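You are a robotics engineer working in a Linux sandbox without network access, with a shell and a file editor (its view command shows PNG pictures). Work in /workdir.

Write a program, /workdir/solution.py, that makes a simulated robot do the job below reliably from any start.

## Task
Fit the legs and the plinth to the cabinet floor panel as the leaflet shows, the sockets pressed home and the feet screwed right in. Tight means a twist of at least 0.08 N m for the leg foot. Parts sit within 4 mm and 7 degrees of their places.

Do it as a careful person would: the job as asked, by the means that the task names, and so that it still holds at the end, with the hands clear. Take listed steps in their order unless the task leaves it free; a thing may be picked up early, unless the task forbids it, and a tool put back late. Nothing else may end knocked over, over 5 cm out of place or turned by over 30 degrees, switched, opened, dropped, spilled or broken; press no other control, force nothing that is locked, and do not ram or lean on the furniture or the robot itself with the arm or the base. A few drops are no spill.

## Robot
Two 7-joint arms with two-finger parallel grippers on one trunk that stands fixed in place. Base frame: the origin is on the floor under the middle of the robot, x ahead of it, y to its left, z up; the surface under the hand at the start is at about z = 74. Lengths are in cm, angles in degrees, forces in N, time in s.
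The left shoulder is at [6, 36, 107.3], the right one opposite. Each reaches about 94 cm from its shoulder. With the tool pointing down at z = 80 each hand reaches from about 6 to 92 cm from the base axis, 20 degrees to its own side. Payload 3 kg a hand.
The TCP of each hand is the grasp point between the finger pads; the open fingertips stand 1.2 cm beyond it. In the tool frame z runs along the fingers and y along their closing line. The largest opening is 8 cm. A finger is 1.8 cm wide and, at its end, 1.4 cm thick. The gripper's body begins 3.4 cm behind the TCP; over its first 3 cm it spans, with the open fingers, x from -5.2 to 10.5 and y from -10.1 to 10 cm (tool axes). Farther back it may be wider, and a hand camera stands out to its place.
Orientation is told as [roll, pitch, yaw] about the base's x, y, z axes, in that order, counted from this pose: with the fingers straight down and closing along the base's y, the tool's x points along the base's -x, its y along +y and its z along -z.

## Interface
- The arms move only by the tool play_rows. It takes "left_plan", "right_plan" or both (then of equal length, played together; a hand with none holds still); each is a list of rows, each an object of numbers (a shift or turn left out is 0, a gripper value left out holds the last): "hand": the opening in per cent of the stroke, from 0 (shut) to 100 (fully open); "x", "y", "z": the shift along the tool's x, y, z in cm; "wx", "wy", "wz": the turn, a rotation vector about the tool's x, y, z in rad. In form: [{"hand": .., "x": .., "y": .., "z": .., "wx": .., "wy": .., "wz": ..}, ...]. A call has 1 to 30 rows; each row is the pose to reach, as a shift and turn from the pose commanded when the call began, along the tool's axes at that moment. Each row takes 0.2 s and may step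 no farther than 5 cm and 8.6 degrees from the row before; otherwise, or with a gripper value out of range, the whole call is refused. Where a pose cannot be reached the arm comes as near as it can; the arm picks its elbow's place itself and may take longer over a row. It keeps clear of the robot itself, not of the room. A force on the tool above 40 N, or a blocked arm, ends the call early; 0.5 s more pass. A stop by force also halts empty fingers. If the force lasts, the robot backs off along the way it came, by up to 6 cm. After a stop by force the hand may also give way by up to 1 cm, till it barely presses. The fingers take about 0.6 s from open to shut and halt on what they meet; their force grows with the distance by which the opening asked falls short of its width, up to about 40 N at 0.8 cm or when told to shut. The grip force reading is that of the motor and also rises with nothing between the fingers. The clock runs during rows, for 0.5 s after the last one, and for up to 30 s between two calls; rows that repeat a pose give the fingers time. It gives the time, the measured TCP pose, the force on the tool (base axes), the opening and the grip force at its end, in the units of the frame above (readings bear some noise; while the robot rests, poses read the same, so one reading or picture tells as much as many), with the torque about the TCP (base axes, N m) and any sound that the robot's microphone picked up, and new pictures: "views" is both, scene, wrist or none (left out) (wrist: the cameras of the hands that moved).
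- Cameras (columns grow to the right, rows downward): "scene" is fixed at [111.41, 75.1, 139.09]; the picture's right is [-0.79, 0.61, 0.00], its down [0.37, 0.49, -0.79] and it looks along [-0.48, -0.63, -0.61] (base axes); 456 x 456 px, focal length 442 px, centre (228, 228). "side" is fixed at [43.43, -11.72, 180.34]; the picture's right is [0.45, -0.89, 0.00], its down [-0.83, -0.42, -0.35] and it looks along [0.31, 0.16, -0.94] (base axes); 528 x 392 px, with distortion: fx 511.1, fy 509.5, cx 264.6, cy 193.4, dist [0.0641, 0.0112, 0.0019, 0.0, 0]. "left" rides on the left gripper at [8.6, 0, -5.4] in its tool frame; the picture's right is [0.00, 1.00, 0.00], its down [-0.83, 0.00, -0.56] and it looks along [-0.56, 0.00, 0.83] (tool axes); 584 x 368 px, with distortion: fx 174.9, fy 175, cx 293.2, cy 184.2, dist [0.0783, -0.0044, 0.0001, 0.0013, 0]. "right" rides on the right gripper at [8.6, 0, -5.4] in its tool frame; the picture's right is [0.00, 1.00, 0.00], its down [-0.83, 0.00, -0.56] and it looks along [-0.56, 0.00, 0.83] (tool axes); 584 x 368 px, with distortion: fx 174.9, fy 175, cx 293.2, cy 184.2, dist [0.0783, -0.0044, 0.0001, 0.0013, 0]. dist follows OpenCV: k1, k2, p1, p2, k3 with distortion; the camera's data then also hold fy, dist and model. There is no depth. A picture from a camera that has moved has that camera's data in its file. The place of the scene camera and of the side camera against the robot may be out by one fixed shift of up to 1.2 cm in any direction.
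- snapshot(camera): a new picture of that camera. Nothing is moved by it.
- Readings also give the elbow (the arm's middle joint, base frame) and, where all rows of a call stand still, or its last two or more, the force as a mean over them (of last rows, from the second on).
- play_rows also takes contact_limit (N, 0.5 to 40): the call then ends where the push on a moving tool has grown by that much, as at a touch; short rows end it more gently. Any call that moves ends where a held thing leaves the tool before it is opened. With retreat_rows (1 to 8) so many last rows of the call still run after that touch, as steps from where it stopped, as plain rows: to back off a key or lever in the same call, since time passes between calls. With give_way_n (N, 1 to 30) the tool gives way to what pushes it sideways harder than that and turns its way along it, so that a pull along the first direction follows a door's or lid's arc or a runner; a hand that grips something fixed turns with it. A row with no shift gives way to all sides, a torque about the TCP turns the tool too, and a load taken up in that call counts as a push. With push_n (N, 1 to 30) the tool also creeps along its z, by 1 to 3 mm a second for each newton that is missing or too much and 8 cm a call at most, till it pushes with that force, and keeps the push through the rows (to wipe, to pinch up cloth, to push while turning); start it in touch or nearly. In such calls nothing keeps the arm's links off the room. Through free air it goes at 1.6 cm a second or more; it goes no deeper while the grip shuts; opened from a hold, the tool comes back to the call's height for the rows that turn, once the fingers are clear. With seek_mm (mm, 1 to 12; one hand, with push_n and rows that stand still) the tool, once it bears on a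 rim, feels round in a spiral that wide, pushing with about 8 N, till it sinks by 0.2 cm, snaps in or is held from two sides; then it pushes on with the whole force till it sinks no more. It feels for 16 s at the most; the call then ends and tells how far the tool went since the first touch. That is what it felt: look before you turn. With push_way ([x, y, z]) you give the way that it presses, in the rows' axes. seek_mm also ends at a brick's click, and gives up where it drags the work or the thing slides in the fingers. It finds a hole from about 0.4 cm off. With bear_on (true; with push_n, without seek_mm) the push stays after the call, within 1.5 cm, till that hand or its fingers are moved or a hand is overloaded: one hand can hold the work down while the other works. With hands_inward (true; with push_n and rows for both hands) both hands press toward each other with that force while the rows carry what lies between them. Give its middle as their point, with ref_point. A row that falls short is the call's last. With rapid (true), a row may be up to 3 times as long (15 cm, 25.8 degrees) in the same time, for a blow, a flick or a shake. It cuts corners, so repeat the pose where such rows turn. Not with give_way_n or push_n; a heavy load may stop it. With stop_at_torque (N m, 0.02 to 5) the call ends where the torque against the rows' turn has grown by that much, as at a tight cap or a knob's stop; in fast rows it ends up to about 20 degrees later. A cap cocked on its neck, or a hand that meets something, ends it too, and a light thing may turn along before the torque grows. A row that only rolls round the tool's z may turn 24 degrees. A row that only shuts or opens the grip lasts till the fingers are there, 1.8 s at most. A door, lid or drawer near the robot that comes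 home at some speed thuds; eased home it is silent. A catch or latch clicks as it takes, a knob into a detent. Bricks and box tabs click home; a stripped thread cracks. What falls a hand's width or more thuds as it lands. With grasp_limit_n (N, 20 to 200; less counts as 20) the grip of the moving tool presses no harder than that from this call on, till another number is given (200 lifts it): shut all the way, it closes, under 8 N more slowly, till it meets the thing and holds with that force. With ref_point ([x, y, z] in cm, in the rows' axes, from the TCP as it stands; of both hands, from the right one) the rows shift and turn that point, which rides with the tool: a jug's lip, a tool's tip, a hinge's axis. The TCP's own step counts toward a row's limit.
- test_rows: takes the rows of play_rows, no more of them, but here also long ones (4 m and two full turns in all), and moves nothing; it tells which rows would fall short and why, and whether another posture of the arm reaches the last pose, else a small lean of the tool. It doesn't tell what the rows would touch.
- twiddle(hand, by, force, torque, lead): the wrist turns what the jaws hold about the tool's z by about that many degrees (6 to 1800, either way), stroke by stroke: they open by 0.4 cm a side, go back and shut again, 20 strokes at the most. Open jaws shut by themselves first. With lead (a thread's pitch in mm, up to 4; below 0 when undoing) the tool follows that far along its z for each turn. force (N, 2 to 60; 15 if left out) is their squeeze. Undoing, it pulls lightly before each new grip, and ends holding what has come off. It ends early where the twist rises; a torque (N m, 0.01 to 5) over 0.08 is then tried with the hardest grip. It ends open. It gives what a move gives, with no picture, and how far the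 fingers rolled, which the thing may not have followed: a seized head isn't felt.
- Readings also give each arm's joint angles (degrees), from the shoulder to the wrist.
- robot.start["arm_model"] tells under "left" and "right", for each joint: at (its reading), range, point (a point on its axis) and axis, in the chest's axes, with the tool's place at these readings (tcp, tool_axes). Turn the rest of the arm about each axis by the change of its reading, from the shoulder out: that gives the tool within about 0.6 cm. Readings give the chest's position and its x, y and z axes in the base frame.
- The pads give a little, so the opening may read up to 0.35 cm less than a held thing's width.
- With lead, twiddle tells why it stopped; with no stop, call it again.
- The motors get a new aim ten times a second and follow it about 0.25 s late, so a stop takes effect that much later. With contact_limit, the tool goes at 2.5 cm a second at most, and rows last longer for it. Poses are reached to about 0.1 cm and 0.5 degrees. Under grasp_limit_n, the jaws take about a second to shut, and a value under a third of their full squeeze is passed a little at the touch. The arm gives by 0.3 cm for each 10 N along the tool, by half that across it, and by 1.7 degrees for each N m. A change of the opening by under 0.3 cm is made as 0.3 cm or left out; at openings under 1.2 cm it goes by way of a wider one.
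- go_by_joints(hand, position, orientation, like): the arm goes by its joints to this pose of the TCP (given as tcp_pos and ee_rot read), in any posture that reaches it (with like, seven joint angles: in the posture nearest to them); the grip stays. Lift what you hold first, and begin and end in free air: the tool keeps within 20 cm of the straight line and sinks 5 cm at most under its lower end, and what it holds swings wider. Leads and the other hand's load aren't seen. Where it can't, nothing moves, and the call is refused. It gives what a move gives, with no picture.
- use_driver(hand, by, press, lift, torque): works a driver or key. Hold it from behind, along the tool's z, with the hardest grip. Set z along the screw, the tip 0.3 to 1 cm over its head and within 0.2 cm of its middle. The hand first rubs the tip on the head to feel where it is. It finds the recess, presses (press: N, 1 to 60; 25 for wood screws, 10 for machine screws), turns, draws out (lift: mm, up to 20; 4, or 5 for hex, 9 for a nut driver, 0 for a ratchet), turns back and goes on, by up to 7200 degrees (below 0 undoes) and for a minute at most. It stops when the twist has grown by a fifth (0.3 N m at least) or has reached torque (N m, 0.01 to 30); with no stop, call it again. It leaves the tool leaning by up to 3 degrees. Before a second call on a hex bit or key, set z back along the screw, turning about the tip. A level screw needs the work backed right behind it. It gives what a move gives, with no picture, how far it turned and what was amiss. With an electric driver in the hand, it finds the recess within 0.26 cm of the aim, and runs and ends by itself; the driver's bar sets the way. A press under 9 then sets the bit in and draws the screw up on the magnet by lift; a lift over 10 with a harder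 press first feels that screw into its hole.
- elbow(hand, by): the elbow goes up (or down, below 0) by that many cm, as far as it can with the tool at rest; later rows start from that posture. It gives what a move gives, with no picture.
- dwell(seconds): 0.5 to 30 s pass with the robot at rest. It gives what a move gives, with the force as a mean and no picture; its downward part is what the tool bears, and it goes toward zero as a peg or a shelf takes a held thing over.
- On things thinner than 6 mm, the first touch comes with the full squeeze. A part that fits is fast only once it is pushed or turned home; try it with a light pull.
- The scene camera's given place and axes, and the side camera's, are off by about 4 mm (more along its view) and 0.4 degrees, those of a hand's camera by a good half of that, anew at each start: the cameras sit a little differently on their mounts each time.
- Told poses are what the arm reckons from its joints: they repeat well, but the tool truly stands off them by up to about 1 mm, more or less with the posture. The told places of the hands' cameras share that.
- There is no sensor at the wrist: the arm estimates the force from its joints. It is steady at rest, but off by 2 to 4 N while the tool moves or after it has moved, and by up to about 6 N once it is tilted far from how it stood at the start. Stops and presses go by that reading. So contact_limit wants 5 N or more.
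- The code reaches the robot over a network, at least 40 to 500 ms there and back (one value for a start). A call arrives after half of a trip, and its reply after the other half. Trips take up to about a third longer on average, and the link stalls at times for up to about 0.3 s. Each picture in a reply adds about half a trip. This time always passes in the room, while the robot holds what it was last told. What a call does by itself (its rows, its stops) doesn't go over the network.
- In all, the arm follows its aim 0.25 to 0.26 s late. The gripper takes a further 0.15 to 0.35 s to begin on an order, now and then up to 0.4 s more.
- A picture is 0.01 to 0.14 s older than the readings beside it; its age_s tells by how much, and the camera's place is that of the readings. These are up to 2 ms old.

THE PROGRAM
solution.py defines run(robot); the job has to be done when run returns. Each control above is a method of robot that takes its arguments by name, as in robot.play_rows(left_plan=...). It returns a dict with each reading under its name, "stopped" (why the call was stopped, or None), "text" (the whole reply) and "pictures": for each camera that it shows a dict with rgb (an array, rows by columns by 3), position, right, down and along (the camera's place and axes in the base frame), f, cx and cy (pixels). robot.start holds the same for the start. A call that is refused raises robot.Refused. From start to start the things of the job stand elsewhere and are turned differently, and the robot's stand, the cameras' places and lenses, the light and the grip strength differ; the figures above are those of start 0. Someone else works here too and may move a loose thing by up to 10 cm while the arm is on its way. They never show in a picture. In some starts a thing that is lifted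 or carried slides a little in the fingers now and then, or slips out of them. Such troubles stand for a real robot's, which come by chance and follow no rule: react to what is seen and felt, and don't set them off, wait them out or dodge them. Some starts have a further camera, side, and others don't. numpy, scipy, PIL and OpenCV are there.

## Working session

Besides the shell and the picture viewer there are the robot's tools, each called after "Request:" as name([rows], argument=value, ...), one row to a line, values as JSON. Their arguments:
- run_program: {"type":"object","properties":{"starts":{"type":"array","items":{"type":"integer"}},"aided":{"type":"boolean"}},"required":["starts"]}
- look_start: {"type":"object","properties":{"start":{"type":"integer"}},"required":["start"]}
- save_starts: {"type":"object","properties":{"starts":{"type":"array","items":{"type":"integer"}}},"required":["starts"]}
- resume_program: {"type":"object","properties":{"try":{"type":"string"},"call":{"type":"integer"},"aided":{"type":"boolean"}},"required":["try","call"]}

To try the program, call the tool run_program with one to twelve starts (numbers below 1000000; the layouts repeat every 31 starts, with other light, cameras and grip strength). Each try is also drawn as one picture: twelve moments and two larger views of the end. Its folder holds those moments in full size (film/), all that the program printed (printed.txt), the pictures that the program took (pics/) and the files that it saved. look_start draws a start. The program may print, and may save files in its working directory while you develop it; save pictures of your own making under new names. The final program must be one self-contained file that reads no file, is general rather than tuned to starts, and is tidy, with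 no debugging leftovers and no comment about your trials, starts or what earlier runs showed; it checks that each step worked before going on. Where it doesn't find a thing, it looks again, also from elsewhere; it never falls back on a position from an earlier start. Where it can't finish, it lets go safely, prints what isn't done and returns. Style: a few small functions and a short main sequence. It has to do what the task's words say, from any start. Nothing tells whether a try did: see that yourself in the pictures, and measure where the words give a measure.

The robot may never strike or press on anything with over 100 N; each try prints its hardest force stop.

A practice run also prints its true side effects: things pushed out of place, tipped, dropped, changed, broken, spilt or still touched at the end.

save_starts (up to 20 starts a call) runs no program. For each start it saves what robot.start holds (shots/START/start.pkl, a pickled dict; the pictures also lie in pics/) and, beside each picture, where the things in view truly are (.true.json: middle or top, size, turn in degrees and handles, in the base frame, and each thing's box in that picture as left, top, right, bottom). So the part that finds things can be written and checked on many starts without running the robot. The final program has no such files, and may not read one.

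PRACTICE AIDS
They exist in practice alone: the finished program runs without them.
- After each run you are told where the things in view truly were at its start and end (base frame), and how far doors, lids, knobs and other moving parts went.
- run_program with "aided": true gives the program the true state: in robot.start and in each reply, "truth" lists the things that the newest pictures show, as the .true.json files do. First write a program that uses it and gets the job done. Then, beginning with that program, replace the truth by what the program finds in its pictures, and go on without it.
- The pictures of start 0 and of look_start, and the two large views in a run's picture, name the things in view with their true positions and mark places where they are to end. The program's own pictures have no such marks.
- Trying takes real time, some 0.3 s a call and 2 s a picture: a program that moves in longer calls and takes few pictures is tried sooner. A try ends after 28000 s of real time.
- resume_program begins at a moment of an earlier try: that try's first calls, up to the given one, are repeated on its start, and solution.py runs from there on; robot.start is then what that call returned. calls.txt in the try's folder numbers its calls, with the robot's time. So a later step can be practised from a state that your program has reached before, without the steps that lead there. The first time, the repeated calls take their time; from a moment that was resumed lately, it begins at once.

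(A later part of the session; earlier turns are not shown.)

Request:
run_program(starts=[2,3,5,7,9,10,12,13,14,16,17,19], aided=true)

```text
start 2: the simulator could not run this start; take another

start 3: the program did not end by itself; ended at 438 s after 180 calls; force stops 0; side effects: none; picture: runs/021_start3/film.png
truly, at the start (base frame, cm): cabinet floor panel middle [73.6, 11.0, 74.9], turned -90.0 degrees; leg tube middle [83.0, -11.5, 80.2], turned -90.0 degrees; leg tube middle [83.0, -17.5, 80.2], turned -90.0 degrees; leg tube middle [83.0, -23.5, 80.2], turned -90.0 degrees; leg tube middle [83.0, -29.5, 80.2], turned -90.0 degrees; plinth clip middle [82.1, 39.9, 77.1], turned -94.0 degrees; plinth clip middle [81.5, 30.9, 77.1], turned -94.0 degrees; plinth middle [75.3, 47.5, 83.6], turned -4.0 degrees; leg socket middle [65.3, 41.1, 77.1], turned -94.0 degrees; leg foot middle [64.5, -15.5, 76.1], turned -90.0 degrees; leg socket middle [64.6, 32.2, 77.1], turned -94.0 degrees; leg foot middle [64.5, -25.5, 76.1], turned -90.0 degrees; leg socket middle [73.3, 40.6, 77.1], turned -94.0 degrees; leg foot middle [73.5, -15.5, 76.1], turned -90.0 degrees; leg socket middle [72.6, 31.6, 77.1], turned -94.0 degrees; leg foot middle [75.4, -34.6, 75.8], turned 160.0 degrees
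truly, at the end (base frame, cm): cabinet floor panel middle [69.2, 11.3, 74.9], turned -89.0 degrees; leg tube middle [83.0, -11.5, 80.2], turned -90.0 degrees; leg tube middle [83.0, -17.5, 80.2], turned -90.0 degrees; leg tube middle [83.0, -23.5, 80.2], turned -90.0 degrees; leg tube middle [83.0, -29.5, 80.2], turned -90.0 degrees; plinth clip middle [82.1, 39.9, 77.1], turned -94.0 degrees; plinth clip middle [81.5, 30.9, 77.1], turned -94.0 degrees; plinth middle [75.3, 47.5, 83.6], turned -4.0 degrees; leg socket middle [65.3, 41.2, 77.1], turned -94.0 degrees; leg foot middle [64.5, -15.5, 76.1], turned -90.0 degrees; leg socket middle [59.3, 20.0, 76.6], turned -89.0 degrees; leg foot middle [64.5, -25.5, 76.1], turned -90.0 degrees; leg socket middle [73.3, 40.6, 77.1], turned -94.0 degrees; leg foot middle [73.5, -15.5, 76.1], turned -90.0 degrees; leg socket middle [69.7, 25.4, 78.0], turned -96.0 degrees; leg foot middle [75.4, -34.6, 75.8], turned 160.0 degrees
Trouble: the left hand was stopped on its way.
Trouble: the jaws did not close on a socket as they should.
Trouble: the hand met something on its way down to a socket.

start 5: the program ran to its end; ended at 1369 s after 414 calls; force stops 0; side effects: none; picture: runs/021_start5/film.png
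truly, at the start (base frame, cm): cabinet floor panel middle [72.5, 13.9, 74.9], turned -93.0 degrees; leg tube middle [84.6, -6.0, 80.2], turned -91.0 degrees; leg tube middle [84.4, -12.0, 80.2], turned -91.0 degrees; leg tube middle [84.3, -18.0, 80.2], turned -91.0 degrees; leg tube middle [84.1, -24.0, 80.2], turned -91.0 degrees; plinth clip middle [81.0, 44.7, 77.1], turned -96.0 degrees; plinth clip middle [80.0, 35.7, 77.1], turned -96.0 degrees; plinth middle [74.5, 52.5, 83.6], turned -6.0 degrees; leg socket middle [64.3, 46.6, 77.1], turned -96.0 degrees; leg foot middle [66.0, -9.6, 76.1], turned -91.0 degrees; leg socket middle [63.2, 37.6, 77.1], turned -96.0 degrees; leg foot middle [65.7, -19.6, 76.1], turned -91.0 degrees; leg socket middle [72.2, 45.7, 77.1], turned -96.0 degrees; leg foot middle [75.0, -9.8, 76.1], turned -91.0 degrees; leg socket middle [71.2, 36.7, 77.1], turned -96.0 degrees; leg foot middle [70.3, -29.5, 75.7], turned 2.0 degrees
truly, at the end (base frame, cm): cabinet floor panel middle [68.9, 14.0, 74.9], turned -93.0 degrees; leg tube middle [58.8, 5.6, 82.0], turned -95.0 degrees; leg tube middle [59.6, 23.3, 82.0], turned -94.0 degrees; leg tube middle [75.9, 4.9, 82.0], turned -93.0 degrees; leg tube middle [76.7, 22.5, 82.0], turned -94.0 degrees; plinth clip middle [77.6, 22.5, 79.1], turned -93.0 degrees; plinth clip middle [76.7, 4.8, 79.1], turned -93.0 degrees; plinth middle [80.6, 13.5, 83.1], turned -93.0 degrees; leg socket middle [76.8, 22.5, 76.6], turned 87.0 degrees; leg foot middle [76.7, 22.5, 87.4], turned -80.0 degrees; leg socket middle [58.8, 5.6, 76.6], turned -93.0 degrees; leg foot middle [75.9, 4.9, 87.4], turned -80.0 degrees; leg socket middle [76.0, 4.9, 76.6], turned 87.0 degrees; leg foot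 middle [59.6, 23.3, 87.4], turned -79.0 degrees; leg socket middle [59.6, 23.3, 76.6], turned -93.0 degrees; leg foot middle [58.8, 5.7, 87.4], turned -45.0 degrees
The legs and the plinth are fitted.

start 7: the simulator could not run this start; take another

start 9: the program ran to its end; ended at 1675 s after 466 calls; force stops 0; side effects: none; picture: runs/021_start9/film.png
truly, at the start (base frame, cm): cabinet floor panel middle [73.8, 7.3, 74.9], turned -94.0 degrees; leg tube middle [84.5, -12.9, 80.2], turned -95.0 degrees; leg tube middle [84.0, -18.9, 80.2], turned -95.0 degrees; leg tube middle [83.5, -24.9, 80.2], turned -95.0 degrees; leg tube middle [83.0, -30.8, 80.2], turned -95.0 degrees; plinth clip middle [77.3, 37.1, 77.1], turned -95.0 degrees; plinth clip middle [76.5, 28.1, 77.1], turned -95.0 degrees; plinth middle [70.5, 44.8, 83.6], turned -5.0 degrees; leg socket middle [60.5, 38.5, 77.1], turned -95.0 degrees; leg foot middle [65.7, -15.3, 76.1], turned -95.0 degrees; leg socket middle [59.7, 29.5, 77.1], turned -95.0 degrees; leg foot middle [64.9, -25.3, 76.1], turned -95.0 degrees; leg socket middle [68.4, 37.8, 77.1], turned -95.0 degrees; leg foot middle [74.7, -16.1, 76.1], turned -95.0 degrees; leg socket middle [67.7, 28.9, 77.1], turned -95.0 degrees; leg foot middle [63.5, -33.5, 75.8], turned 78.0 degrees
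truly, at the end (base frame, cm): cabinet floor panel middle [67.2, 7.8, 74.9], turned -94.0 degrees; leg tube middle [56.9, -0.3, 82.0], turned -96.0 degrees; leg tube middle [58.2, 17.3, 82.0], turned -95.0 degrees; leg tube middle [74.0, -1.5, 82.0], turned -95.0 degrees; leg tube middle [75.4, 16.1, 82.0], turned -94.0 degrees; plinth clip middle [76.3, 16.0, 79.1], turned -92.0 degrees; plinth clip middle [74.9, -1.5, 79.1], turned -92.0 degrees; plinth middle [79.1, 7.2, 83.0], turned -95.0 degrees; leg socket middle [75.3, 16.1, 76.5], turned 86.0 degrees; leg foot middle [75.4, 16.1, 87.4], turned -74.0 degrees; leg socket middle [58.2, 17.3, 76.6], turned -94.0 degrees; leg foot middle [58.2, 17.3, 87.4], turned -85.0 degrees; leg socket middle [74.0, -1.5, 76.6], turned 86.0 degrees; leg foot middle [74.1, -1.5, 87.4], turned -85.0 degrees; leg socket middle [56.9, -0.3, 76.6], turned -94.0 degrees; leg foot middle [56.9, -0.3, 87.4], turned 41.0 degrees
Trouble: a socket is not where it was.
The legs and the plinth are fitted.

start 10: the program did not end by itself; ended at 380 s after 148 calls; force stops 0; side effects: none; picture: runs/021_start10/film.png
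truly, at the start (base frame, cm): cabinet floor panel middle [72.6, 9.5, 74.9], turned -92.0 degrees; leg tube middle [81.4, -10.3, 80.2], turned -86.0 degrees; leg tube middle [81.9, -16.3, 80.2], turned -86.0 degrees; leg tube middle [82.3, -22.2, 80.2], turned -86.0 degrees; leg tube middle [82.7, -28.2, 80.2], turned -86.0 degrees; plinth clip middle [80.7, 39.7, 77.1], turned -89.0 degrees; plinth clip middle [80.8, 30.7, 77.1], turned -89.0 degrees; plinth middle [73.2, 46.8, 83.6], turned 1.0 degrees; leg socket middle [63.8, 39.6, 77.1], turned -89.0 degrees; leg foot middle [63.3, -15.6, 76.1], turned -86.0 degrees; leg socket middle [63.9, 30.6, 77.1], turned -89.0 degrees; leg foot middle [64.1, -34.6, 75.8], turned -9.0 degrees; leg socket middle [71.8, 39.7, 77.1], turned -89.0 degrees; leg foot middle [72.2, -14.9, 76.1], turned -86.0 degrees; leg socket middle [71.9, 30.7, 77.1], turned -89.0 degrees; leg foot middle [73.4, -34.7, 75.8], turned -12.0 degrees
truly, at the end (base frame, cm): cabinet floor panel middle [72.4, 9.5, 74.9], turned -92.0 degrees; leg tube middle [81.4, -10.3, 80.2], turned -86.0 degrees; leg tube middle [81.9, -16.3, 80.2], turned -86.0 degrees; leg tube middle [82.3, -22.2, 80.2], turned -86.0 degrees; leg tube middle [82.7, -28.2, 80.2], turned -86.0 degrees; plinth clip middle [80.7, 39.7, 77.1], turned -89.0 degrees; plinth clip middle [80.8, 30.7, 77.1], turned -89.0 degrees; plinth middle [73.2, 46.7, 83.6], turned 1.0 degrees; leg socket middle [63.8, 39.6, 77.1], turned -89.0 degrees; leg foot middle [63.3, -15.6, 76.1], turned -86.0 degrees; leg socket middle [63.9, 30.6, 77.1], turned -89.0 degrees; leg foot middle [64.1, -34.6, 75.8], turned -9.0 degrees; leg socket middle [71.8, 39.6, 77.1], turned -89.0 degrees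; leg foot middle [72.2, -14.9, 76.1], turned -86.0 degrees; leg socket middle [63.0, 18.6, 76.6], turned -92.0 degrees; leg foot middle [73.4, -34.7, 75.8], turned -12.0 degrees
Trouble: a socket is not where it was.
Trouble: a socket is not where it was.
Trouble: a socket is not where it was.

start 12: the program ran to its end; ended at 1637 s after 593 calls; force stops 1, the hardest at 45 N; side effects: none; picture: runs/021_start12/film.png
truly, at the start (base frame, cm): cabinet floor panel middle [71.2, 7.4, 74.9], turned -94.0 degrees; leg tube middle [82.4, -11.9, 80.2], turned -90.0 degrees; leg tube middle [82.4, -17.9, 80.2], turned -90.0 degrees; leg tube middle [82.4, -23.9, 80.2], turned -90.0 degrees; leg tube middle [82.4, -29.9, 80.2], turned -90.0 degrees; plinth clip middle [76.4, 38.0, 77.1], turned -92.0 degrees; plinth clip middle [76.1, 29.0, 77.1], turned -92.0 degrees; plinth middle [69.3, 45.3, 83.6], turned -2.0 degrees; leg socket middle [59.5, 38.5, 77.1], turned -92.0 degrees; leg foot middle [63.9, -15.9, 76.1], turned -90.0 degrees; leg socket middle [59.3, 29.5, 77.1], turned -92.0 degrees; leg foot middle [64.6, -35.2, 75.8], turned -85.0 degrees; leg socket middle [67.5, 38.3, 77.1], turned -92.0 degrees; leg foot middle [72.9, -15.9, 76.1], turned -90.0 degrees; leg socket middle [67.3, 29.3, 77.1], turned -92.0 degrees; leg foot middle [72.9, -25.9, 76.1], turned -90.0 degrees
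truly, at the end (base frame, cm): cabinet floor panel middle [66.3, 7.0, 74.9], turned -92.0 degrees; leg tube middle [56.3, -1.5, 82.0], turned -152.0 degrees; leg tube middle [57.0, 16.1, 82.0], turned -90.0 degrees; leg tube middle [70.6, -8.1, 78.9], turned -27.0 degrees; leg tube middle [77.3, 39.6, 82.2], turned -93.0 degrees; plinth clip middle [78.1, 39.5, 77.1], turned -105.0 degrees; plinth clip middle [74.3, -1.8, 79.5], turned 7.0 degrees; plinth middle [69.3, 45.3, 83.6], turned -2.0 degrees; leg socket middle [74.1, 15.5, 76.5], turned 88.0 degrees; leg foot middle [63.9, -15.9, 76.1], turned -90.0 degrees; leg socket middle [56.3, -1.5, 76.5], turned -92.0 degrees; leg foot middle [64.6, -35.2, 75.8], turned -85.0 degrees; leg socket middle [73.5, -2.1, 76.5], turned 88.0 degrees; leg foot middle [72.9, -15.9, 76.1], turned -90.0 degrees; leg socket middle [57.0, 16.1, 76.5], turned -92.0 degrees; leg foot middle [72.9, -25.9, 76.1], turned -90.0 degrees
Trouble: a clip did not go into its place.
Trouble: no clip was found that a hand can bring to its place.
Trouble: no clip was found that a hand can bring to its place.
Trouble: no clip was found that a hand can bring to its place.
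Trouble: no clip was found that a hand can bring to its place.
Trouble: no clip was found that a hand can bring to its place.
Trouble: no clip was found that a hand can bring to its place.
Trouble: no clip was found that a hand can bring to its place.
Trouble: no clip was found that a hand can bring to its place.
Trouble: no clip was found that a hand can bring to its place.
Not done: 1 x clip, 4 x foot, 1 x plinth

start 13: the program did not end by itself; ended at 343 s after 131 calls; force stops 0; side effects: none; picture: runs/021_start13/film.png
truly, at the start (base frame, cm): cabinet floor panel middle [74.0, 14.0, 74.9], turned -96.0 degrees; leg tube middle [82.3, -5.1, 80.2], turned -89.0 degrees; leg tube middle [82.4, -11.1, 80.2], turned -89.0 degrees; leg tube middle [82.6, -17.1, 80.2], turned -89.0 degrees; leg tube middle [82.7, -23.1, 80.2], turned -89.0 degrees; plinth clip middle [81.2, 46.6, 77.1], turned -100.0 degrees; plinth clip middle [79.7, 37.7, 77.1], turned -99.0 degrees; plinth middle [75.1, 54.8, 83.6], turned -10.0 degrees; leg socket middle [64.5, 49.4, 77.1], turned -100.0 degrees; leg foot middle [63.9, -9.5, 76.1], turned -89.0 degrees; leg socket middle [63.0, 40.5, 77.1], turned -100.0 degrees; leg foot middle [71.9, -34.2, 75.7], turned -91.0 degrees; leg socket middle [72.4, 48.0, 77.1], turned -100.0 degrees; leg foot middle [72.9, -9.3, 76.1], turned -89.0 degrees; leg socket middle [70.9, 39.2, 77.1], turned -100.0 degrees; leg foot middle [73.1, -19.3, 76.1], turned -89.0 degrees
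truly, at the end (base frame, cm): cabinet floor panel middle [74.0, 14.0, 74.9], turned -96.0 degrees; leg tube middle [82.3, -5.1, 80.2], turned -89.0 degrees; leg tube middle [82.4, -11.1, 80.2], turned -89.0 degrees; leg tube middle [82.6, -17.1, 80.2], turned -89.0 degrees; leg tube middle [82.7, -23.1, 80.2], turned -89.0 degrees; plinth clip middle [81.2, 46.6, 77.1], turned -100.0 degrees; plinth clip middle [79.7, 37.7, 77.1], turned -99.0 degrees; plinth middle [75.1, 54.8, 83.6], turned -10.0 degrees; leg socket middle [64.5, 49.4, 77.1], turned -100.0 degrees; leg foot middle [63.9, -9.5, 76.1], turned -89.0 degrees; leg socket middle [63.0, 40.5, 77.1], turned -100.0 degrees; leg foot middle [71.9, -34.2, 75.7], turned -91.0 degrees; leg socket middle [72.4, 48.0, 77.1], turned -100.0 degrees; leg foot middle [72.9, -9.3, 76.1], turned -89.0 degrees; leg socket middle [70.9, 39.2, 77.1], turned -100.0 degrees; leg foot middle [73.1, -19.3, 76.1], turned -89.0 degrees
Trouble: the left hand was stopped on its way.
Trouble: the left hand was stopped on its way.

start 14: the program ran to its end; ended at 1406 s after 411 calls; force stops 0; side effects: none; picture: runs/021_start14/film.png
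truly, at the start (base frame, cm): cabinet floor panel middle [69.4, 8.0, 74.9], turned -93.0 degrees; leg tube middle [84.9, -11.5, 80.2], turned -91.0 degrees; leg tube middle [84.8, -17.5, 80.2], turned -91.0 degrees; leg tube middle [84.7, -23.5, 80.2], turned -91.0 degrees; leg tube middle [84.6, -29.5, 80.2], turned -91.0 degrees; plinth clip middle [82.6, 39.1, 77.1], turned -92.0 degrees; plinth clip middle [82.3, 30.1, 77.1], turned -92.0 degrees; plinth middle [75.4, 46.4, 83.6], turned -2.0 degrees; leg socket middle [65.7, 39.6, 77.1], turned -92.0 degrees; leg foot middle [66.3, -15.2, 76.1], turned -91.0 degrees; leg socket middle [65.5, 30.6, 77.1], turned -92.0 degrees; leg foot middle [66.2, -25.2, 76.1], turned -91.0 degrees; leg socket middle [73.7, 39.4, 77.1], turned -92.0 degrees; leg foot middle [75.3, -15.4, 76.1], turned -91.0 degrees; leg socket middle [73.5, 30.4, 77.1], turned -92.0 degrees; leg foot middle [75.6, -34.0, 75.8], turned -176.0 degrees
truly, at the end (base frame, cm): cabinet floor panel middle [66.7, 8.2, 74.9], turned -92.0 degrees; leg tube middle [56.6, -0.2, 82.0], turned -94.0 degrees; leg tube middle [57.3, 17.4, 82.0], turned -94.0 degrees; leg tube middle [73.8, -0.9, 82.0], turned -93.0 degrees; leg tube middle [74.5, 16.7, 82.0], turned -154.0 degrees; plinth clip middle [75.3, 16.7, 79.1], turned -92.0 degrees; plinth clip middle [74.6, -0.9, 79.1], turned -92.0 degrees; plinth middle [78.5, 7.8, 83.0], turned -92.0 degrees; leg socket middle [73.8, -0.9, 76.6], turned 88.0 degrees; leg foot middle [74.5, 16.7, 87.4], turned -67.0 degrees; leg socket middle [56.6, -0.2, 76.6], turned -92.0 degrees; leg foot middle [57.3, 17.4, 87.4], turned -63.0 degrees; leg socket middle [74.5, 16.7, 76.5], turned 88.0 degrees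; leg foot middle [73.8, -0.9, 87.4], turned -79.0 degrees; leg socket middle [57.3, 17.4, 76.6], turned -92.0 degrees; leg foot middle [56.7, -0.2, 87.4], turned 135.0 degrees
The legs and the plinth are fitted.

start 16: the program did not end by itself; ended at 1525 s after 572 calls; force stops 0; side effects: none; picture: runs/021_start16/film.png
truly, at the start (base frame, cm): cabinet floor panel middle [74.0, 13.0, 74.9], turned -90.0 degrees; leg tube middle [83.2, -5.9, 80.2], turned -89.0 degrees; leg tube middle [83.3, -11.9, 80.2], turned -89.0 degrees; leg tube middle [83.4, -17.9, 80.2], turned -89.0 degrees; leg tube middle [83.6, -23.8, 80.2], turned -89.0 degrees; plinth clip middle [81.1, 42.2, 77.1], turned -96.0 degrees; plinth clip middle [80.1, 33.3, 77.1], turned -96.0 degrees; plinth middle [74.5, 50.1, 83.6], turned -6.0 degrees; leg socket middle [64.3, 44.1, 77.1], turned -96.0 degrees; leg foot middle [64.8, -10.3, 76.1], turned -89.0 degrees; leg socket middle [63.3, 35.2, 77.1], turned -96.0 degrees; leg foot middle [63.7, -29.8, 75.8], turned 170.0 degrees; leg socket middle [72.3, 43.2, 77.1], turned -96.0 degrees; leg foot middle [73.8, -10.1, 76.1], turned -89.0 degrees; leg socket middle [71.3, 34.3, 77.1], turned -96.0 degrees; leg foot middle [74.0, -20.1, 76.1], turned -89.0 degrees
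truly, at the end (base frame, cm): cabinet floor panel middle [69.1, 13.4, 74.9], turned -89.0 degrees; leg tube middle [83.2, -5.9, 80.2], turned -89.0 degrees; leg tube middle [83.4, -12.0, 80.2], turned -89.0 degrees; leg tube middle [76.8, 4.7, 82.0], turned -89.0 degrees; leg tube middle [76.5, 22.3, 82.0], turned -89.0 degrees; plinth clip middle [81.1, 42.2, 77.1], turned -96.0 degrees; plinth clip middle [80.1, 33.3, 77.1], turned -96.0 degrees; plinth middle [74.5, 50.1, 83.6], turned -6.0 degrees; leg socket middle [76.5, 22.3, 76.6], turned 91.0 degrees; leg foot middle [64.8, -10.3, 76.1], turned -89.0 degrees; leg socket middle [59.6, 4.4, 76.5], turned -89.0 degrees; leg foot middle [63.7, -29.8, 75.8], turned 170.0 degrees; leg socket middle [76.8, 4.7, 76.6], turned 91.0 degrees; leg foot middle [73.8, -10.1, 76.1], turned -89.0 degrees; leg socket middle [59.3, 22.0, 76.6], turned -89.0 degrees; leg foot middle [74.0, -20.1, 76.1], turned -89.0 degrees
Trouble: a socket is not where it was.
Trouble: the right hand was stopped on its way.
Trouble: the left hand was stopped on its way.
Trouble: the left hand was stopped on its way.
Trouble: the left hand was stopped on its way.
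Trouble: the left hand was stopped on its way.
Trouble: the left hand was stopped on its way.

start 17: the simulator could not run this start; take another

start 19: the program did not end by itself; ended at 676 s after 228 calls; force stops 0; side effects: none; picture: runs/021_start19/film.png
truly, at the start (base frame, cm): cabinet floor panel middle [74.0, 9.2, 74.9], turned -101.0 degrees; leg tube middle [83.2, -11.3, 80.2], turned -86.0 degrees; leg tube middle [83.6, -17.3, 80.2], turned -86.0 degrees; leg tube middle [84.1, -23.2, 80.2], turned -86.0 degrees; leg tube middle [84.5, -29.2, 80.2], turned -86.0 degrees; plinth clip middle [82.2, 42.1, 77.1], turned -100.0 degrees; plinth clip middle [80.7, 33.2, 77.1], turned -100.0 degrees; plinth middle [76.2, 50.4, 83.6], turned -10.0 degrees; leg socket middle [65.6, 45.0, 77.1], turned -100.0 degrees; leg foot middle [65.0, -16.6, 76.1], turned -86.0 degrees; leg socket middle [64.1, 36.2, 77.1], turned -100.0 degrees; leg foot middle [65.8, -26.6, 76.1], turned -86.0 degrees; leg socket middle [73.5, 43.6, 77.1], turned -100.0 degrees; leg foot middle [74.0, -16.0, 76.1], turned -86.0 degrees; leg socket middle [72.0, 34.8, 77.1], turned -100.0 degrees; leg foot middle [74.6, -35.7, 75.8], turned -138.0 degrees
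truly, at the end (base frame, cm): cabinet floor panel middle [73.8, 9.2, 74.9], turned -100.0 degrees; leg tube middle [83.2, -11.3, 80.2], turned -86.0 degrees; leg tube middle [83.6, -17.3, 80.2], turned -86.0 degrees; leg tube middle [84.1, -23.2, 80.2], turned -86.0 degrees; leg tube middle [84.5, -29.2, 80.2], turned -86.0 degrees; plinth clip middle [82.2, 42.1, 77.1], turned -100.0 degrees; plinth clip middle [80.7, 33.3, 77.1], turned -100.0 degrees; plinth middle [76.2, 50.4, 83.6], turned -10.0 degrees; leg socket middle [65.6, 45.0, 77.1], turned -100.0 degrees; leg foot middle [65.0, -16.6, 76.1], turned -86.0 degrees; leg socket middle [64.1, 36.2, 77.1], turned -100.0 degrees; leg foot middle [65.8, -26.6, 76.1], turned -86.0 degrees; leg socket middle [73.5, 43.7, 77.1], turned -100.0 degrees; leg foot middle [74.0, -16.0, 76.1], turned -86.0 degrees; leg socket middle [65.9, 19.7, 76.6], turned -101.0 degrees; leg foot middle [74.6, -35.7, 75.8], turned -138.0 degrees
Trouble: a socket is not where it was.
Trouble: a socket is not where it was.
Trouble: a socket is not where it was.
Trouble: a socket is not where it was.
Trouble: a socket is not where it was.
```

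```bash
cd /workdir; free -m; ls runs/021_start3 | head -50; for s in 3 10 13 16 19; do echo == $s; cat runs/021_start$s/printed.txt | tail -5; tail -3 runs/021_start$s/calls.txt | cut -c1-200; done; ls runs | tail -12
```

```text
               total        used        free      shared  buff/cache   available
Mem:            3984         364        3323          13         520        3620
Swap:              0           0           0
calls.txt
film
film.png
log.txt
pics
printed.txt
solution.py
truth.txt
v001_look_from.pkl
v002_look_from.pkl
v003_look_from.pkl
v004_look_from.pkl
v005_look_from.pkl
v006_look_from.pkl
v007_look_from.pkl
v008_look_from.pkl
v009_look_from.pkl
v010_look_from.pkl
v011_look_from.pkl
v012_look_from.pkl
v013_look_from.pkl
v014_look_from.pkl
v015_look_from.pkl
v016_look_from.pkl
v017_look_from.pkl
v018_approach.pkl
v019_approach.pkl
v020_line_up.pkl
v021_inspect.pkl
v022_approach.pkl
v023_approach.pkl
v024_look_from.pkl
v025_look_from.pkl
v026_approach.pkl
v027_approach.pkl
v028_look_from.pkl
v029_look_from.pkl
v030_look_from.pkl
v031_look_from.pkl
v032_look_from.pkl
v033_look_from.pkl
v034_look_from.pkl
v035_look_from.pkl
v036_look_from.pkl
v037_look_from.pkl
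v038_approach.pkl
v039_approach.pkl
v040_look_from.pkl
v041_look_from.pkl
v042_look_from.pkl
== 3
Trouble: the left hand was stopped on its way.
Trouble: the jaws did not close on a socket as they should.
Trouble: the hand met something on its way down to a socket.
178 433.1 s snapshot
179 437.4 s play_rows
180 437.9 s snapshot
== 10
Trouble: a socket is not where it was.
Trouble: a socket is not where it was.
Trouble: a socket is not where it was.
146 374.1 s snapshot
147 378.7 s play_rows
148 379.2 s snapshot
== 13
Trouble: the left hand was stopped on its way.
Trouble: the left hand was stopped on its way.
129 339.6 s snapshot
130 342.7 s play_rows
131 343.0 s snapshot
== 16
Trouble: the left hand was stopped on its way.
Trouble: the left hand was stopped on its way.
Trouble: the left hand was stopped on its way.
Trouble: the left hand was stopped on its way.
Trouble: the left hand was stopped on its way.
570 1520.7 s snapshot
571 1523.8 s play_rows
572 1524.3 s snapshot
== 19
Trouble: a socket is not where it was.
Trouble: a socket is not where it was.
Trouble: a socket is not where it was.
Trouble: a socket is not where it was.
Trouble: a socket is not where it was.
226 670.2 s snapshot
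227 674.8 s play_rows
228 675.3 s snapshot
021_start10
021_start12
021_start13
021_start14
021_start16
021_start17
021_start19
021_start2
021_start3
021_start5
021_start7
021_start9
```

```bash
cd /workdir && cat runs/021_start13/log.txt | cut -c1-330; echo; cat runs/021_start10/log.txt | cut -c1-330
```

```text
45s #21 find_panel err[ 0.02 -0.13  0.  ] yaw-0.6 lean0.0/0
182s #68     go {} [76.12, 62.3, 103.99] F [-0.4, -0.7, -1.0] w 8.0  {'left hand out of reach, approached as far as the arm can': 'row 7 (row 7: joint 1 at its end (1 is at the shoulder); short by 1.0 cm and 5.0 degrees)'}
182s #68 UPSET the left hand was stopped on its way must_go <- travel <- look_from <- round_of_looks <- survey
194s #74 follow_panel v29 q1.00 err[ 0.04 -0.13 -0.  ] yaw-0.6 lean0.0/0
194s #74 refind_panel err[ 0.04 -0.13 -0.  ] yaw-0.6 lean0.0/0
319s #119     go {} [76.1, 62.18, 103.99] F [-1.9, 0.2, -0.8] w 8.0  {'left hand out of reach, approached as far as the arm can': 'row 7 (row 7: joint 1 at its end (1 is at the shoulder); short by 1.2 cm and 6.0 degrees)'}
319s #119 UPSET the left hand was stopped on its way must_go <- travel <- look_from <- round_of_looks <- survey
330s #125 follow_panel v49 q1.00 err[ 0.03 -0.14 -0.  ] yaw-0.6 lean0.0/0
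330s #125 refind_panel err[ 0.03 -0.14 -0.  ] yaw-0.6 lean0.0/0

44s #21 find_panel err[-0.04 -0.08  0.  ] yaw0.3 lean0.0/0
90s #41 survey v17 missing [] socket[71.8 39.6 77. ] tube[ 81.5 -10.2  81.5] socket[71.9 30.6 76.9] socket[63.8 39.5 77. ] clip[80.6 30.6 77.1] tube[ 82.4 -22.1  81.5] socket[63.8 30.6 76.9] tube[ 82.9 -28.1  81.5] foot[ 72.3 -14.8  76.4] clip[80.5 39.6 77.1] tube[ 82.  -16.1  81.5] foot[ 63.3 -15.5  76.4] plinth[73.2 46.2 80.9]
90s #41 pull_needed 4.5
90s #41 next_move socket [71.88 30.63 76.29] -> leg 2 left tilt 0 cost 0.0
119s #46 sight v18 moved 0.18 err[ 0.14 -0.15 -0.06] yaw-0.6 lean0.0/0
122s #48 sight v19 moved 0.02 err[ 0.17 -0.16 -0.06] yaw-0.4 lean0.0/0
129s #51     grip {} [72.06, 30.5, 78.22] F [-0.8, -0.2, 0.8] w 3.6  
133s #54 check_load v20 socket q0.58 w3.6 err[0.16 0.01 0.1 ] yaw0.3 lean0.3/0
133s #54 follow_panel v20 q1.00 err[ 0.07 -0.16  0.  ] yaw0.2 lean0.0/0
139s #57 sink h0.83 off[0.04 0.08]
142s #58     press {'push_n': 30, 'give_way_n': 3} [63.29, 18.52, 77.59] F [-4.7, 0.0, 30.5] w 3.6  {'heard': 'snap'}
144s #60     grip {} [63.05, 18.56, 77.49] F [-1.0, 0.0, -0.3] w 5.0  
146s #62 follow_panel v21 q1.00 err[ 0.15 -0.13  0.  ] yaw0.3 lean0.0/0
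146s #62 sits v21 socket q1.00 d[ 0.03  0.01 -0.06] 0.1 err[ 0.14 -0.14 -0.11] yaw0.4 lean0.0/0
146s #62 inspect socket 2 socket[63.  18.6 76.6]y-92t0
146s #62 pull_needed 4.5
150s #64 follow_panel v22 q1.00 err[ 0.16 -0.12  0.  ] yaw0.6 lean0.0/0
150s #64 UPSET a socket is not where it was sight
163s #70 follow_panel v24 q0.99 err[ 0.09 -0.12  0.  ] yaw0.5 lean0.0/0
163s #70 refind_panel err[ 0.09 -0.12  0.  ] yaw0.5 lean0.0/0
203s #88 survey v32 missing [] socket[64.  30.4 77.1] plinth[73.2 46.2 81. ] socket[71.8 39.5 77. ] socket[63.8 39.4 77.1] foot[ 63.3 -15.5  76.5] foot[ 72.3 -14.8  76.5] tube[ 82.8 -28.1  81.5] tube[ 81.5 -10.2  81.5] clip[80.7 30.6 77.1] tube[ 82.  -16.1  81.5] tube[ 82.4 -22.1  81.4] clip[80.6 39.7 77.2] foot[ 64.1 -34.3  76.
203s #88 pull_needed 4.5
228s #92 follow_panel v33 q1.00 err[ 0.13 -0.13  0.  ] yaw0.6 lean0.0/0
228s #92 UPSET a socket is not where it was sight
230s #93     grip {} [62.93, 18.47, 92.97] F [-1.4, 1.1, 0.0] w 6.9  
246s #100 follow_panel v35 q0.99 err[ 0.1  -0.14  0.  ] yaw0.5 lean0.0/0
246s #100 refind_panel err[ 0.1  -0.14  0.  ] yaw0.5 lean0.0/0
288s #118 survey v43 missing [] socket[64.  30.4 77.1] plinth[73.2 46.2 81. ] socket[63.9 39.4 77.1] clip[80.7 30.6 77.1] socket[71.8 39.5 77.1] tube[ 81.5 -10.2  81.5] foot[ 72.3 -14.9  76.5] tube[ 82.8 -28.1  81.5] foot[ 63.3 -15.5  76.5] clip[80.6 39.7 77.2] tube[ 82.  -16.2  81.5] foot[ 64.1 -34.3  76.5] tube[ 82.4 -22.1  81
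288s #118 pull_needed 4.5
313s #122 follow_panel v44 q1.00 err[ 0.14 -0.13  0.  ] yaw0.6 lean0.0/0
313s #122 UPSET a socket is not where it was sight
315s #123     grip {} [62.92, 18.34, 93.0] F [-0.7, 1.0, -1.1] w 6.9  
330s #130 follow_panel v46 q1.00 err[ 0.11 -0.15  0.  ] yaw0.5 lean0.0/0
330s #130 refind_panel err[ 0.11 -0.15  0.  ] yaw0.5 lean0.0/0
```

```bash
cd /workdir && dmesg 2>/dev/null | tail -5; ls runs/021_start2 runs/021_start7 runs/021_start17 | grep -v pkl; for s in 2 7 17; do tail -2 runs/021_start$s/log.txt | cut -c1-200; done; echo; cat runs/021_start3/log.txt | cut -c1-300
```

```text
runs/021_start17:
log.txt
pics
printed.txt
solution.py
truth.txt

runs/021_start2:
log.txt
pics
printed.txt
solution.py
truth.txt

runs/021_start7:
log.txt
pics
printed.txt
solution.py
truth.txt
721s #277 follow_panel v76 q0.99 err[ 0.03 -0.18 -0.  ] yaw0.2 lean0.0/0
721s #277 refind_panel err[ 0.03 -0.18 -0.  ] yaw0.2 lean0.0/0
617s #291 inspect foot 0 tube[74.6 17.7 82. ]y-149t0 clip[75.4 17.8 79.1]y-87t0 socket[74.6 17.7 76.6]y90t0 foot[74.6 17.7 89. ]y-51t0
617s #291 next_move foot [ 72.5  -15.69  74.31] -> leg 1 right tilt 0 cost 0.0
640s #258 inspect tube 3 tube[58.2 -1.3 82. ]y-86t0 socket[58.2 -1.3 76.6]y-86t0
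640s #258 next_move clip [81.84 31.73 76.24] -> leg 1 left tilt 0 cost 0.7

44s #21 find_panel err[-0.03  0.01  0.  ] yaw-0.5 lean0.0/0
86s #41 survey v17 missing [] foot[ 64.4 -25.4  76.5] socket[72.7 31.7 76.9] socket[64.7 32.4 76.9] foot[ 73.4 -15.5  76.6] socket[73.3 40.6 77. ] foot[ 64.4 -15.4  76.6] clip[82.  39.9 77.1] foot[ 75.3 -34.6  76.4] plinth[75.3 47.2 80.9] clip[81.4 30.9 77.1] tube[ 83.  -11.6  81.6] tube[ 83.  -17.5
86s #41 pull_needed 4.5
86s #41 next_move socket [64.66 32.38 76.29] -> leg 2 left tilt 0 cost 0.0
112s #45 sight v18 moved 0.14 err[ 0.13  0.05 -0.06] yaw-0.3 lean0.0/0
114s #47 sight v19 moved 0.03 err[ 0.16  0.06 -0.06] yaw-0.6 lean0.0/0
120s #50     grip {} [64.81, 32.24, 78.13] F [1.0, 1.8, -1.6] w 3.6  
124s #53 check_load v20 socket q0.74 w3.6 err[ 0.08 -0.03  0.08] yaw0.4 lean0.4/0
124s #53 follow_panel v20 q1.00 err[-0.01  0.01  0.  ] yaw-0.6 lean0.0/0
129s #56 sink h0.88 off[ 0.01 -0.07]
132s #57     press {'push_n': 30, 'give_way_n': 3} [64.05, 19.84, 77.52] F [-3.2, 2.3, 29.4] w 3.6  {'heard': 'snap'}
134s #59     grip {} [63.9, 19.88, 77.53] F [0.3, 2.1, -1.2] w 4.99  
136s #61 follow_panel v21 q0.87 err[-0.03  0.04  0.  ] yaw-0.6 lean0.0/0
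136s #61 sits v21 socket q1.00 d[ 0.05  0.03 -0.11] 0.1 err[ 0.12  0.06 -0.16] yaw-0.5 lean0.0/0
136s #61 inspect socket 2 socket[63.8 19.9 76.6]y-90t0
136s #61 pull_needed 4.5
140s #63 follow_panel v22 q0.95 err[-0.1   0.05  0.  ] yaw-0.4 lean0.0/0
140s #63 sight v22 moved 0.05 err[-0.05  0.02 -0.1 ] yaw-0.4 lean0.0/0
142s #65 follow_panel v23 q0.94 err[-0.02  0.03 -0.  ] yaw-0.3 lean0.0/0
142s #65 sight v23 moved 0.03 err[ 0.01 -0.02 -0.13] yaw-0.3 lean0.0/0
148s #68     grip {} [63.79, 19.8, 77.62] F [0.4, 2.6, -3.3] w 3.6  
153s #70     grip {} [59.27, 19.81, 77.63] F [-1.3, 1.0, -4.7] w 4.99  
161s #75 follow_panel v25 q0.99 err[-0.1   0.02 -0.  ] yaw-0.6 lean0.0/0
161s #75 refind_panel err[-0.1   0.02 -0.  ] yaw-0.6 lean0.0/0
161s #75 next_move socket [72.69 31.73 76.29] -> leg 3 left tilt 0 cost 0.0
165s #77 sight v26 moved 0.05 err[ 0.06  0.09 -0.06] yaw-0.4 lean0.0/0
168s #79 sight v27 moved 0.09 err[ 0.15  0.09 -0.07] yaw-0.5 lean0.0/0
174s #82     grip {} [72.68, 31.67, 78.15] F [-0.3, 1.7, -3.0] w 3.6  
178s #84     go {} [65.87, 16.82, 83.61] F [0.3, 2.6, -1.4] w 0.0 row 6 (left hand): the held thing left the 
178s #84 UPSET the left hand was stopped on its way must_go <- travel <- line_up <- put_on <- fit_parts <- assemble
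180s #85     grip {} [65.87, 16.77, 83.61] F [0.2, 1.5, -1.7] w 1.41  
193s #92 follow_panel v29 q0.99 err[-0.1   0.02 -0.  ] yaw-0.5 lean0.0/0
193s #92 refind_panel err[-0.1   0.02 -0.  ] yaw-0.5 lean0.0/0
230s #110 survey v37 missing [] foot[ 64.4 -25.4  76.6] foot[ 64.4 -15.4  76.6] foot[ 73.4 -15.5  76.6] foot[ 75.3 -34.6  76.4] plinth[75.3 47.2 80.8] tube[ 83.  -11.5  81.6] tube[ 83.  -17.5  81.6] tube[ 82.9 -29.5  81.6] tube[ 82.9 -23.6  81.6] socket[65.3 41.3 77. ] socket[73.3 40.6 77. ] clip[81
230s #110 next_move socket [70.02 25.9  76.48] -> leg 3 left tilt 0 cost 0.0
253s #114 sight v38 moved 0.15 err[ 0.27  0.15 -0.77] yaw-1.2 lean0.0/11
255s #116 sight v39 moved 0.23 err[ 0.49  0.11 -0.77] yaw-5.1 lean0.0/11
262s #119     grip {} [70.4, 25.83, 78.45] F [-1.5, -0.4, -2.7] w 4.86  
262s #119 UPSET the jaws did not close on a socket as they should pick <- fit_parts <- assemble
263s #120     grip {} [70.4, 25.83, 78.45] F [-1.5, -0.6, -2.8] w 6.26  
275s #127 follow_panel v41 q0.99 err[-0.12  0.03 -0.  ] yaw-0.6 lean0.0/0
275s #127 refind_panel err[-0.12  0.03 -0.  ] yaw-0.6 lean0.0/0
312s #145 survey v49 missing [] foot[ 64.4 -15.4  76.6] foot[ 64.4 -25.4  76.6] foot[ 73.4 -15.5  76.6] foot[ 75.2 -34.6  76.4] plinth[75.3 47.2 80.9] tube[ 83.  -11.5  81.6] clip[81.3 30.9 77.1] tube[ 83.  -17.5  81.6] socket[73.3 40.6 77. ] tube[ 82.9 -29.5  81.6] tube[ 82.9 -23.6  81.6] socket[65
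312s #145 next_move socket [69.83 25.73 76.52] -> leg 3 left tilt 0 cost 0.0
338s #149 sight v50 moved 0.25 err[ 0.27  0.16 -0.73] yaw-0.8 lean0.0/10
341s #151 sight v51 moved 0.18 err[ 0.44  0.1  -0.73] yaw-4.6 lean0.0/10
349s #153     go {'contact_limit': 8} [70.26, 25.61, 79.11] F [-1.4, 3.2, -1.5] w 5.46 row 10 (left hand): dF; the commanded pose 
351s #154     go {'contact_limit': 8} [70.27, 25.53, 79.11] F [0.3, 3.2, -2.4] w 5.46 row 2 (left hand): dF; the commanded pose  
351s #154 UPSET the hand met something on its way down to a socket approach <- pick <- fit_parts <- assemble
382s #155     grip {} [70.25, 25.55, 79.08] F [-1.2, 2.8, -3.3] w 6.86  
396s #162 follow_panel v53 q1.00 err[-0.13  0.02 -0.  ] yaw-0.6 lean0.0/0
396s #162 refind_panel err[-0.13  0.02 -0.  ] yaw-0.6 lean0.0/0
```

```bash
cd /workdir && for s in 2 5 7 9 12 14 16 17 19; do echo == $s; grep -n -E "UPSET|CRASH|left the|thud|reach" runs/021_start$s/log.txt | cut -c1-260; done
```

```text
== 2
21:155s #68 UPSET a socket is not where it was sight
75:414s #181     go {} [61.52, 19.94, 100.84] F [-0.8, -0.2, 1.1] w 3.12  {'right hand out of reach, approached as far as the arm can': 'row 16 (row 16: the arm would meet the other arm; short by 2.2 cm and 0.0 degrees)'}
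76:414s #181 UPSET the right hand was stopped on its way must_go <- travel <- line_up <- put_on <- fit_parts <- assemble
89:583s #222     go {} [61.44, 19.85, 100.72] F [-0.8, 1.3, 0.8] w 3.12  {'right hand out of reach, approached as far as the arm can': 'row 16 (row 16: the arm would meet the other arm; short by 2.2 cm and 0.0 degrees)'}
90:583s #222 UPSET the right hand was stopped on its way must_go <- travel <- line_up <- put_on <- fit_parts <- assemble
103:691s #263     go {} [62.32, 18.07, 100.69] F [1.2, -0.6, 0.4] w 3.12  {'right hand out of reach, approached as far as the arm can': 'row 16 (row 16: the arm would meet the other arm; short by 4.3 cm and 0.0 degrees)'}
104:691s #263 UPSET the right hand was stopped on its way must_go <- travel <- line_up <- put_on <- fit_parts <- assemble
== 5
== 7
== 9
18:202s #84 UPSET a socket is not where it was sight
== 12
213:884s #342 UPSET a clip did not go into its place put_on <- fit_parts <- assemble
215:889s #344 UPSET the left hand was stopped on its way must_go <- travel <- put_back
220:951s #370 UPSET no clip was found that a hand can bring to its place next_move
224:1027s #395 UPSET no clip was found that a hand can bring to its place next_move
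228:1100s #420 UPSET no clip was found that a hand can bring to its place next_move
232:1175s #445 UPSET no clip was found that a hand can bring to its place next_move
236:1332s #490 UPSET no clip was found that a hand can bring to its place next_move
240:1399s #515 UPSET no clip was found that a hand can bring to its place next_move
244:1472s #540 UPSET no clip was found that a hand can bring to its place next_move
248:1546s #565 UPSET no clip was found that a hand can bring to its place next_move
252:1616s #590 UPSET no clip was found that a hand can bring to its place next_move
== 14
== 16
18:192s #84 UPSET a socket is not where it was sight
124:759s #289     go {} [62.44, 24.02, 101.0] F [0.6, -1.2, 0.4] w 3.12  {'right hand out of reach, approached as far as the arm can': 'row 13 (row 13: the arm would meet the other arm; short by 1.1 cm and 0.0 degrees)'}
125:759s #289 UPSET the right hand was stopped on its way must_go <- travel <- line_up <- put_on <- fit_parts <- assemble
133:920s #348     go {} [76.14, 62.38, 104.04] F [-1.2, -0.6, -0.8] w 8.0  {'left hand out of reach, approached as far as the arm can': 'row 7 (row 7: joint 1 at its end (1 is at the shoulder); short by 0.6 cm and 3.0 degrees)'}
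134:920s #348 UPSET the left hand was stopped on its way must_go <- travel <- look_from <- round_of_looks <- survey
137:1058s #399     go {} [76.11, 62.29, 103.91] F [-1.3, -2.7, 0.8] w 8.0  {'left hand out of reach, approached as far as the arm can': 'row 7 (row 7: joint 1 at its end (1 is at the shoulder); short by 0.6 cm and 3.0 degrees)'}
138:1058s #399 UPSET the left hand was stopped on its way must_go <- travel <- look_from <- round_of_looks <- survey
141:1198s #450     go {} [76.08, 62.38, 104.0] F [0.0, -2.4, 0.8] w 8.0  {'left hand out of reach, approached as far as the arm can': 'row 7 (row 7: joint 1 at its end (1 is at the shoulder); short by 0.5 cm and 3.0 degrees)'}
142:1198s #450 UPSET the left hand was stopped on its way must_go <- travel <- look_from <- round_of_looks <- survey
145:1337s #501     go {} [76.1, 62.34, 103.95] F [0.1, -1.1, -0.2] w 8.0  {'left hand out of reach, approached as far as the arm can': 'row 7 (row 7: joint 1 at its end (1 is at the shoulder); short by 0.5 cm and 3.0 degrees)'}
146:1337s #501 UPSET the left hand was stopped on its way must_go <- travel <- look_from <- round_of_looks <- survey
149:1477s #552     go {} [76.08, 62.26, 103.96] F [-2.1, -0.6, -1.5] w 8.0  {'left hand out of reach, approached as far as the arm can': 'row 7 (row 7: joint 1 at its end (1 is at the shoulder); short by 0.6 cm and 3.0 degrees)'}
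150:1477s #552 UPSET the left hand was stopped on its way must_go <- travel <- look_from <- round_of_looks <- survey
== 17
== 19
18:148s #64 UPSET a socket is not where it was sight
25:232s #94 UPSET a socket is not where it was sight
31:313s #122 UPSET a socket is not where it was sight
38:494s #172 UPSET a socket is not where it was sight
45:612s #202 UPSET a socket is not where it was sight
```

```bash
cd /workdir && cat L.py dev.py vm.py u6.py; grep -h "sits" runs/021_start*/log.txt | awk '{print $5,$6}' | sort | uniq -c | awk '{printf "%s %s x%s; ", $2,$3,$1}'
```

```text
"""load pictures logged by devlog"""
from dev import *
exec(src('a','b','c','d','e','f'))
def load(run,nums=None):
    fs=sorted(glob.glob(f'/workdir/runs/{run}/v*_*.pkl')); last={}
    out=[]
    for f in fs:
        n=int(f.split('/')[-1][1:4]); d=pickle.load(open(f,'rb')); last[d['hand']]=(d['mount'],d['white'])
        if nums is None or n in nums:
            d=rd(f); d['n']=n; out.append(d)
    cams={}
    for h,(m,w) in last.items(): cams[h]=Camera(); cams[h].mount=m; cams[h].white=w
    for d in out: d['view']=View(d['pic'],cams[d['hand']])
    return out
def known(d,without_load=True):
    return [(k,p if leg is None else d['panel']@p) for k,p,leg,isload in d['parts'] if not isload]
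def fingers(d): return [('finger', d['pose'] @ frame(yaw=yaw) @ frame((0, d['width'] / 2, 0))) for yaw in (0, 180)]
def true_near(d,kind,at):
    T=[tpose(t,frame)[1:]+(t,) for t in things(d['truth']) if KIND.get(t['name'])==kind]
    return min(T,key=lambda x:norm(x[0][:3,3]-at))
"""offline helpers"""
import glob,pickle,sys,time
from vm import rd,sheet
import numpy as np
np.set_printoptions(precision=2,suppress=True,linewidth=190)
def src(*names):
    return '\n\n'.join(open(f).read() for n in names for f in sorted(glob.glob(f'/workdir/src/{n}_*.py')))
KIND={'leg socket':'socket','leg tube':'tube','plinth clip':'clip','leg foot':'foot','plinth':'plinth','cabinet floor panel':'panel'}
MID={'socket':(0,0,.75),'tube':(0,0,5.8),'clip':(.86,0,.7),'foot':(0,0,1.75),'plinth':(-.45,0,7.25),'panel':(0,0,-.9)}
def things(T): return (T['things'] if isinstance(T,dict) else T) or []
def tpose(t,frame):
    k=KIND[t['name']]; return k,frame(t['centre'],t['yaw']+90)@frame(-np.array(MID[k]))
def alltruth(ds,frame):
    out=[]
    for d in ds:
        for t in things(d['truth']):
            out=[u for u in out if np.linalg.norm(np.array(u['centre'])-t['centre'])>1]+[t]
    return [tpose(t,frame)+(t,) for t in out if t['name'] in KIND]
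import cv2
def overlay(view,E,centre,half=70,z=3,gain=.6):
    u=view.project(np.array(centre,float)); x0,y0=(u-half).astype(int)
    im=(np.clip(view.rgb*gain,0,1)**.7*255).astype('u1')
    im=cv2.warpAffine(im,np.array([[z,0,-x0*z],[0,z,-y0*z]],float),(2*half*z,2*half*z),flags=cv2.INTER_CUBIC)
    for p,n,o,px,st in E:
        for a,b,s in zip(view.project(p),view.project(p+n*o[:,None]),st):
            cv2.circle(im,tuple(((a-[x0,y0])*z).round().astype(int)),1,(255,0,0),-1)
            if s>.5: cv2.circle(im,tuple(((b-[x0,y0])*z).round().astype(int)),1,(0,255,0),-1)
    return im
import sys,pickle,cv2,numpy as np
def rd(f):
    d=pickle.load(open(f,'rb')); p=d['pic']
    if p['rgb'].ndim<3: p['rgb']=cv2.imdecode(p['rgb'],1)
    return d
def sheet(ims,cols,out,scale=1):
    h=max(i.shape[0] for i in ims); w=max(i.shape[1] for i in ims); rows=-(-len(ims)//cols)
    S=np.zeros((rows*h,cols*w,3),'u1')
    for k,i in enumerate(ims):
        if i.ndim==2: i=np.dstack([i]*3)
        S[k//cols*h:k//cols*h+i.shape[0],k%cols*w:k%cols*w+i.shape[1]]=i[...,::-1]
    cv2.imwrite(out,cv2.resize(S,None,fx=scale,fy=scale,interpolation=cv2.INTER_CUBIC if scale>1 else cv2.INTER_AREA))
if __name__=='__main__':
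    sheet([rd(f)['pic']['rgb'] for f in sys.argv[4:]],int(sys.argv[3]),sys.argv[1],float(sys.argv[2]))
from L import *
ims=[]
for a in sys.argv[1:]:
    run,n=a.split(':'); d=load(run,[int(n)])[0]; v=d['view']; k=d['load']
    T,t=true_near(d,k,(d['pose']@d['held'])[:3,3])
    E=edges(v,k,T,.3,known(d)+fingers(d),rows=330)
    im=(np.clip(v.rgb*.7,0,1)**.7*255).astype('u1'); z=2; im=cv2.resize(im,None,fx=z,fy=z,interpolation=cv2.INTER_CUBIC)
    p,nn,o,px,st=E
    for a_,b_,s in zip(v.project(p),v.project(p+nn*o[:,None]),st):
        cv2.circle(im,tuple(((a_+.25)*z).round().astype(int)),1,(255,0,0),-1)
        if s>.5: cv2.circle(im,tuple(((b_+.25)*z).round().astype(int)),1,(0,255,0),-1)
    ims.append(im[:680,260:900])
sheet(ims,2,'o.png')
clip q0.23 x1; clip q0.68 x1; clip q0.71 x1; clip q0.75 x1; clip q0.77 x1; clip q0.87 x1; clip q0.94 x1; clip q0.97 x2; foot q0.50 x1; foot q0.61 x1; foot q0.76 x1; foot q0.78 x1; foot q0.81 x1; foot q0.82 x1; foot q0.83 x2; foot q0.86 x1; foot q0.87 x1; foot q0.88 x1; foot q0.89 x2; foot q0.90 x1; foot q0.91 x2; foot q0.92 x1; foot q0.93 x1; foot q0.95 x1; foot q0.96 x2; foot q1.00 x4; plinth q0.77 x1; plinth q0.94 x1; plinth q0.95 x1; socket q0.91 x1; socket q0.96 x5; socket q0.98 x5; socket q1.00 x24; tube q0.82 x1; tube q0.88 x1; tube q0.90 x1; tube q0.91 x2; tube q0.93 x1; tube q0.94 x2; tube q0.95 x6; tube q0.96 x6; tube q0.97 x2; tube q0.98 x6; 
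```

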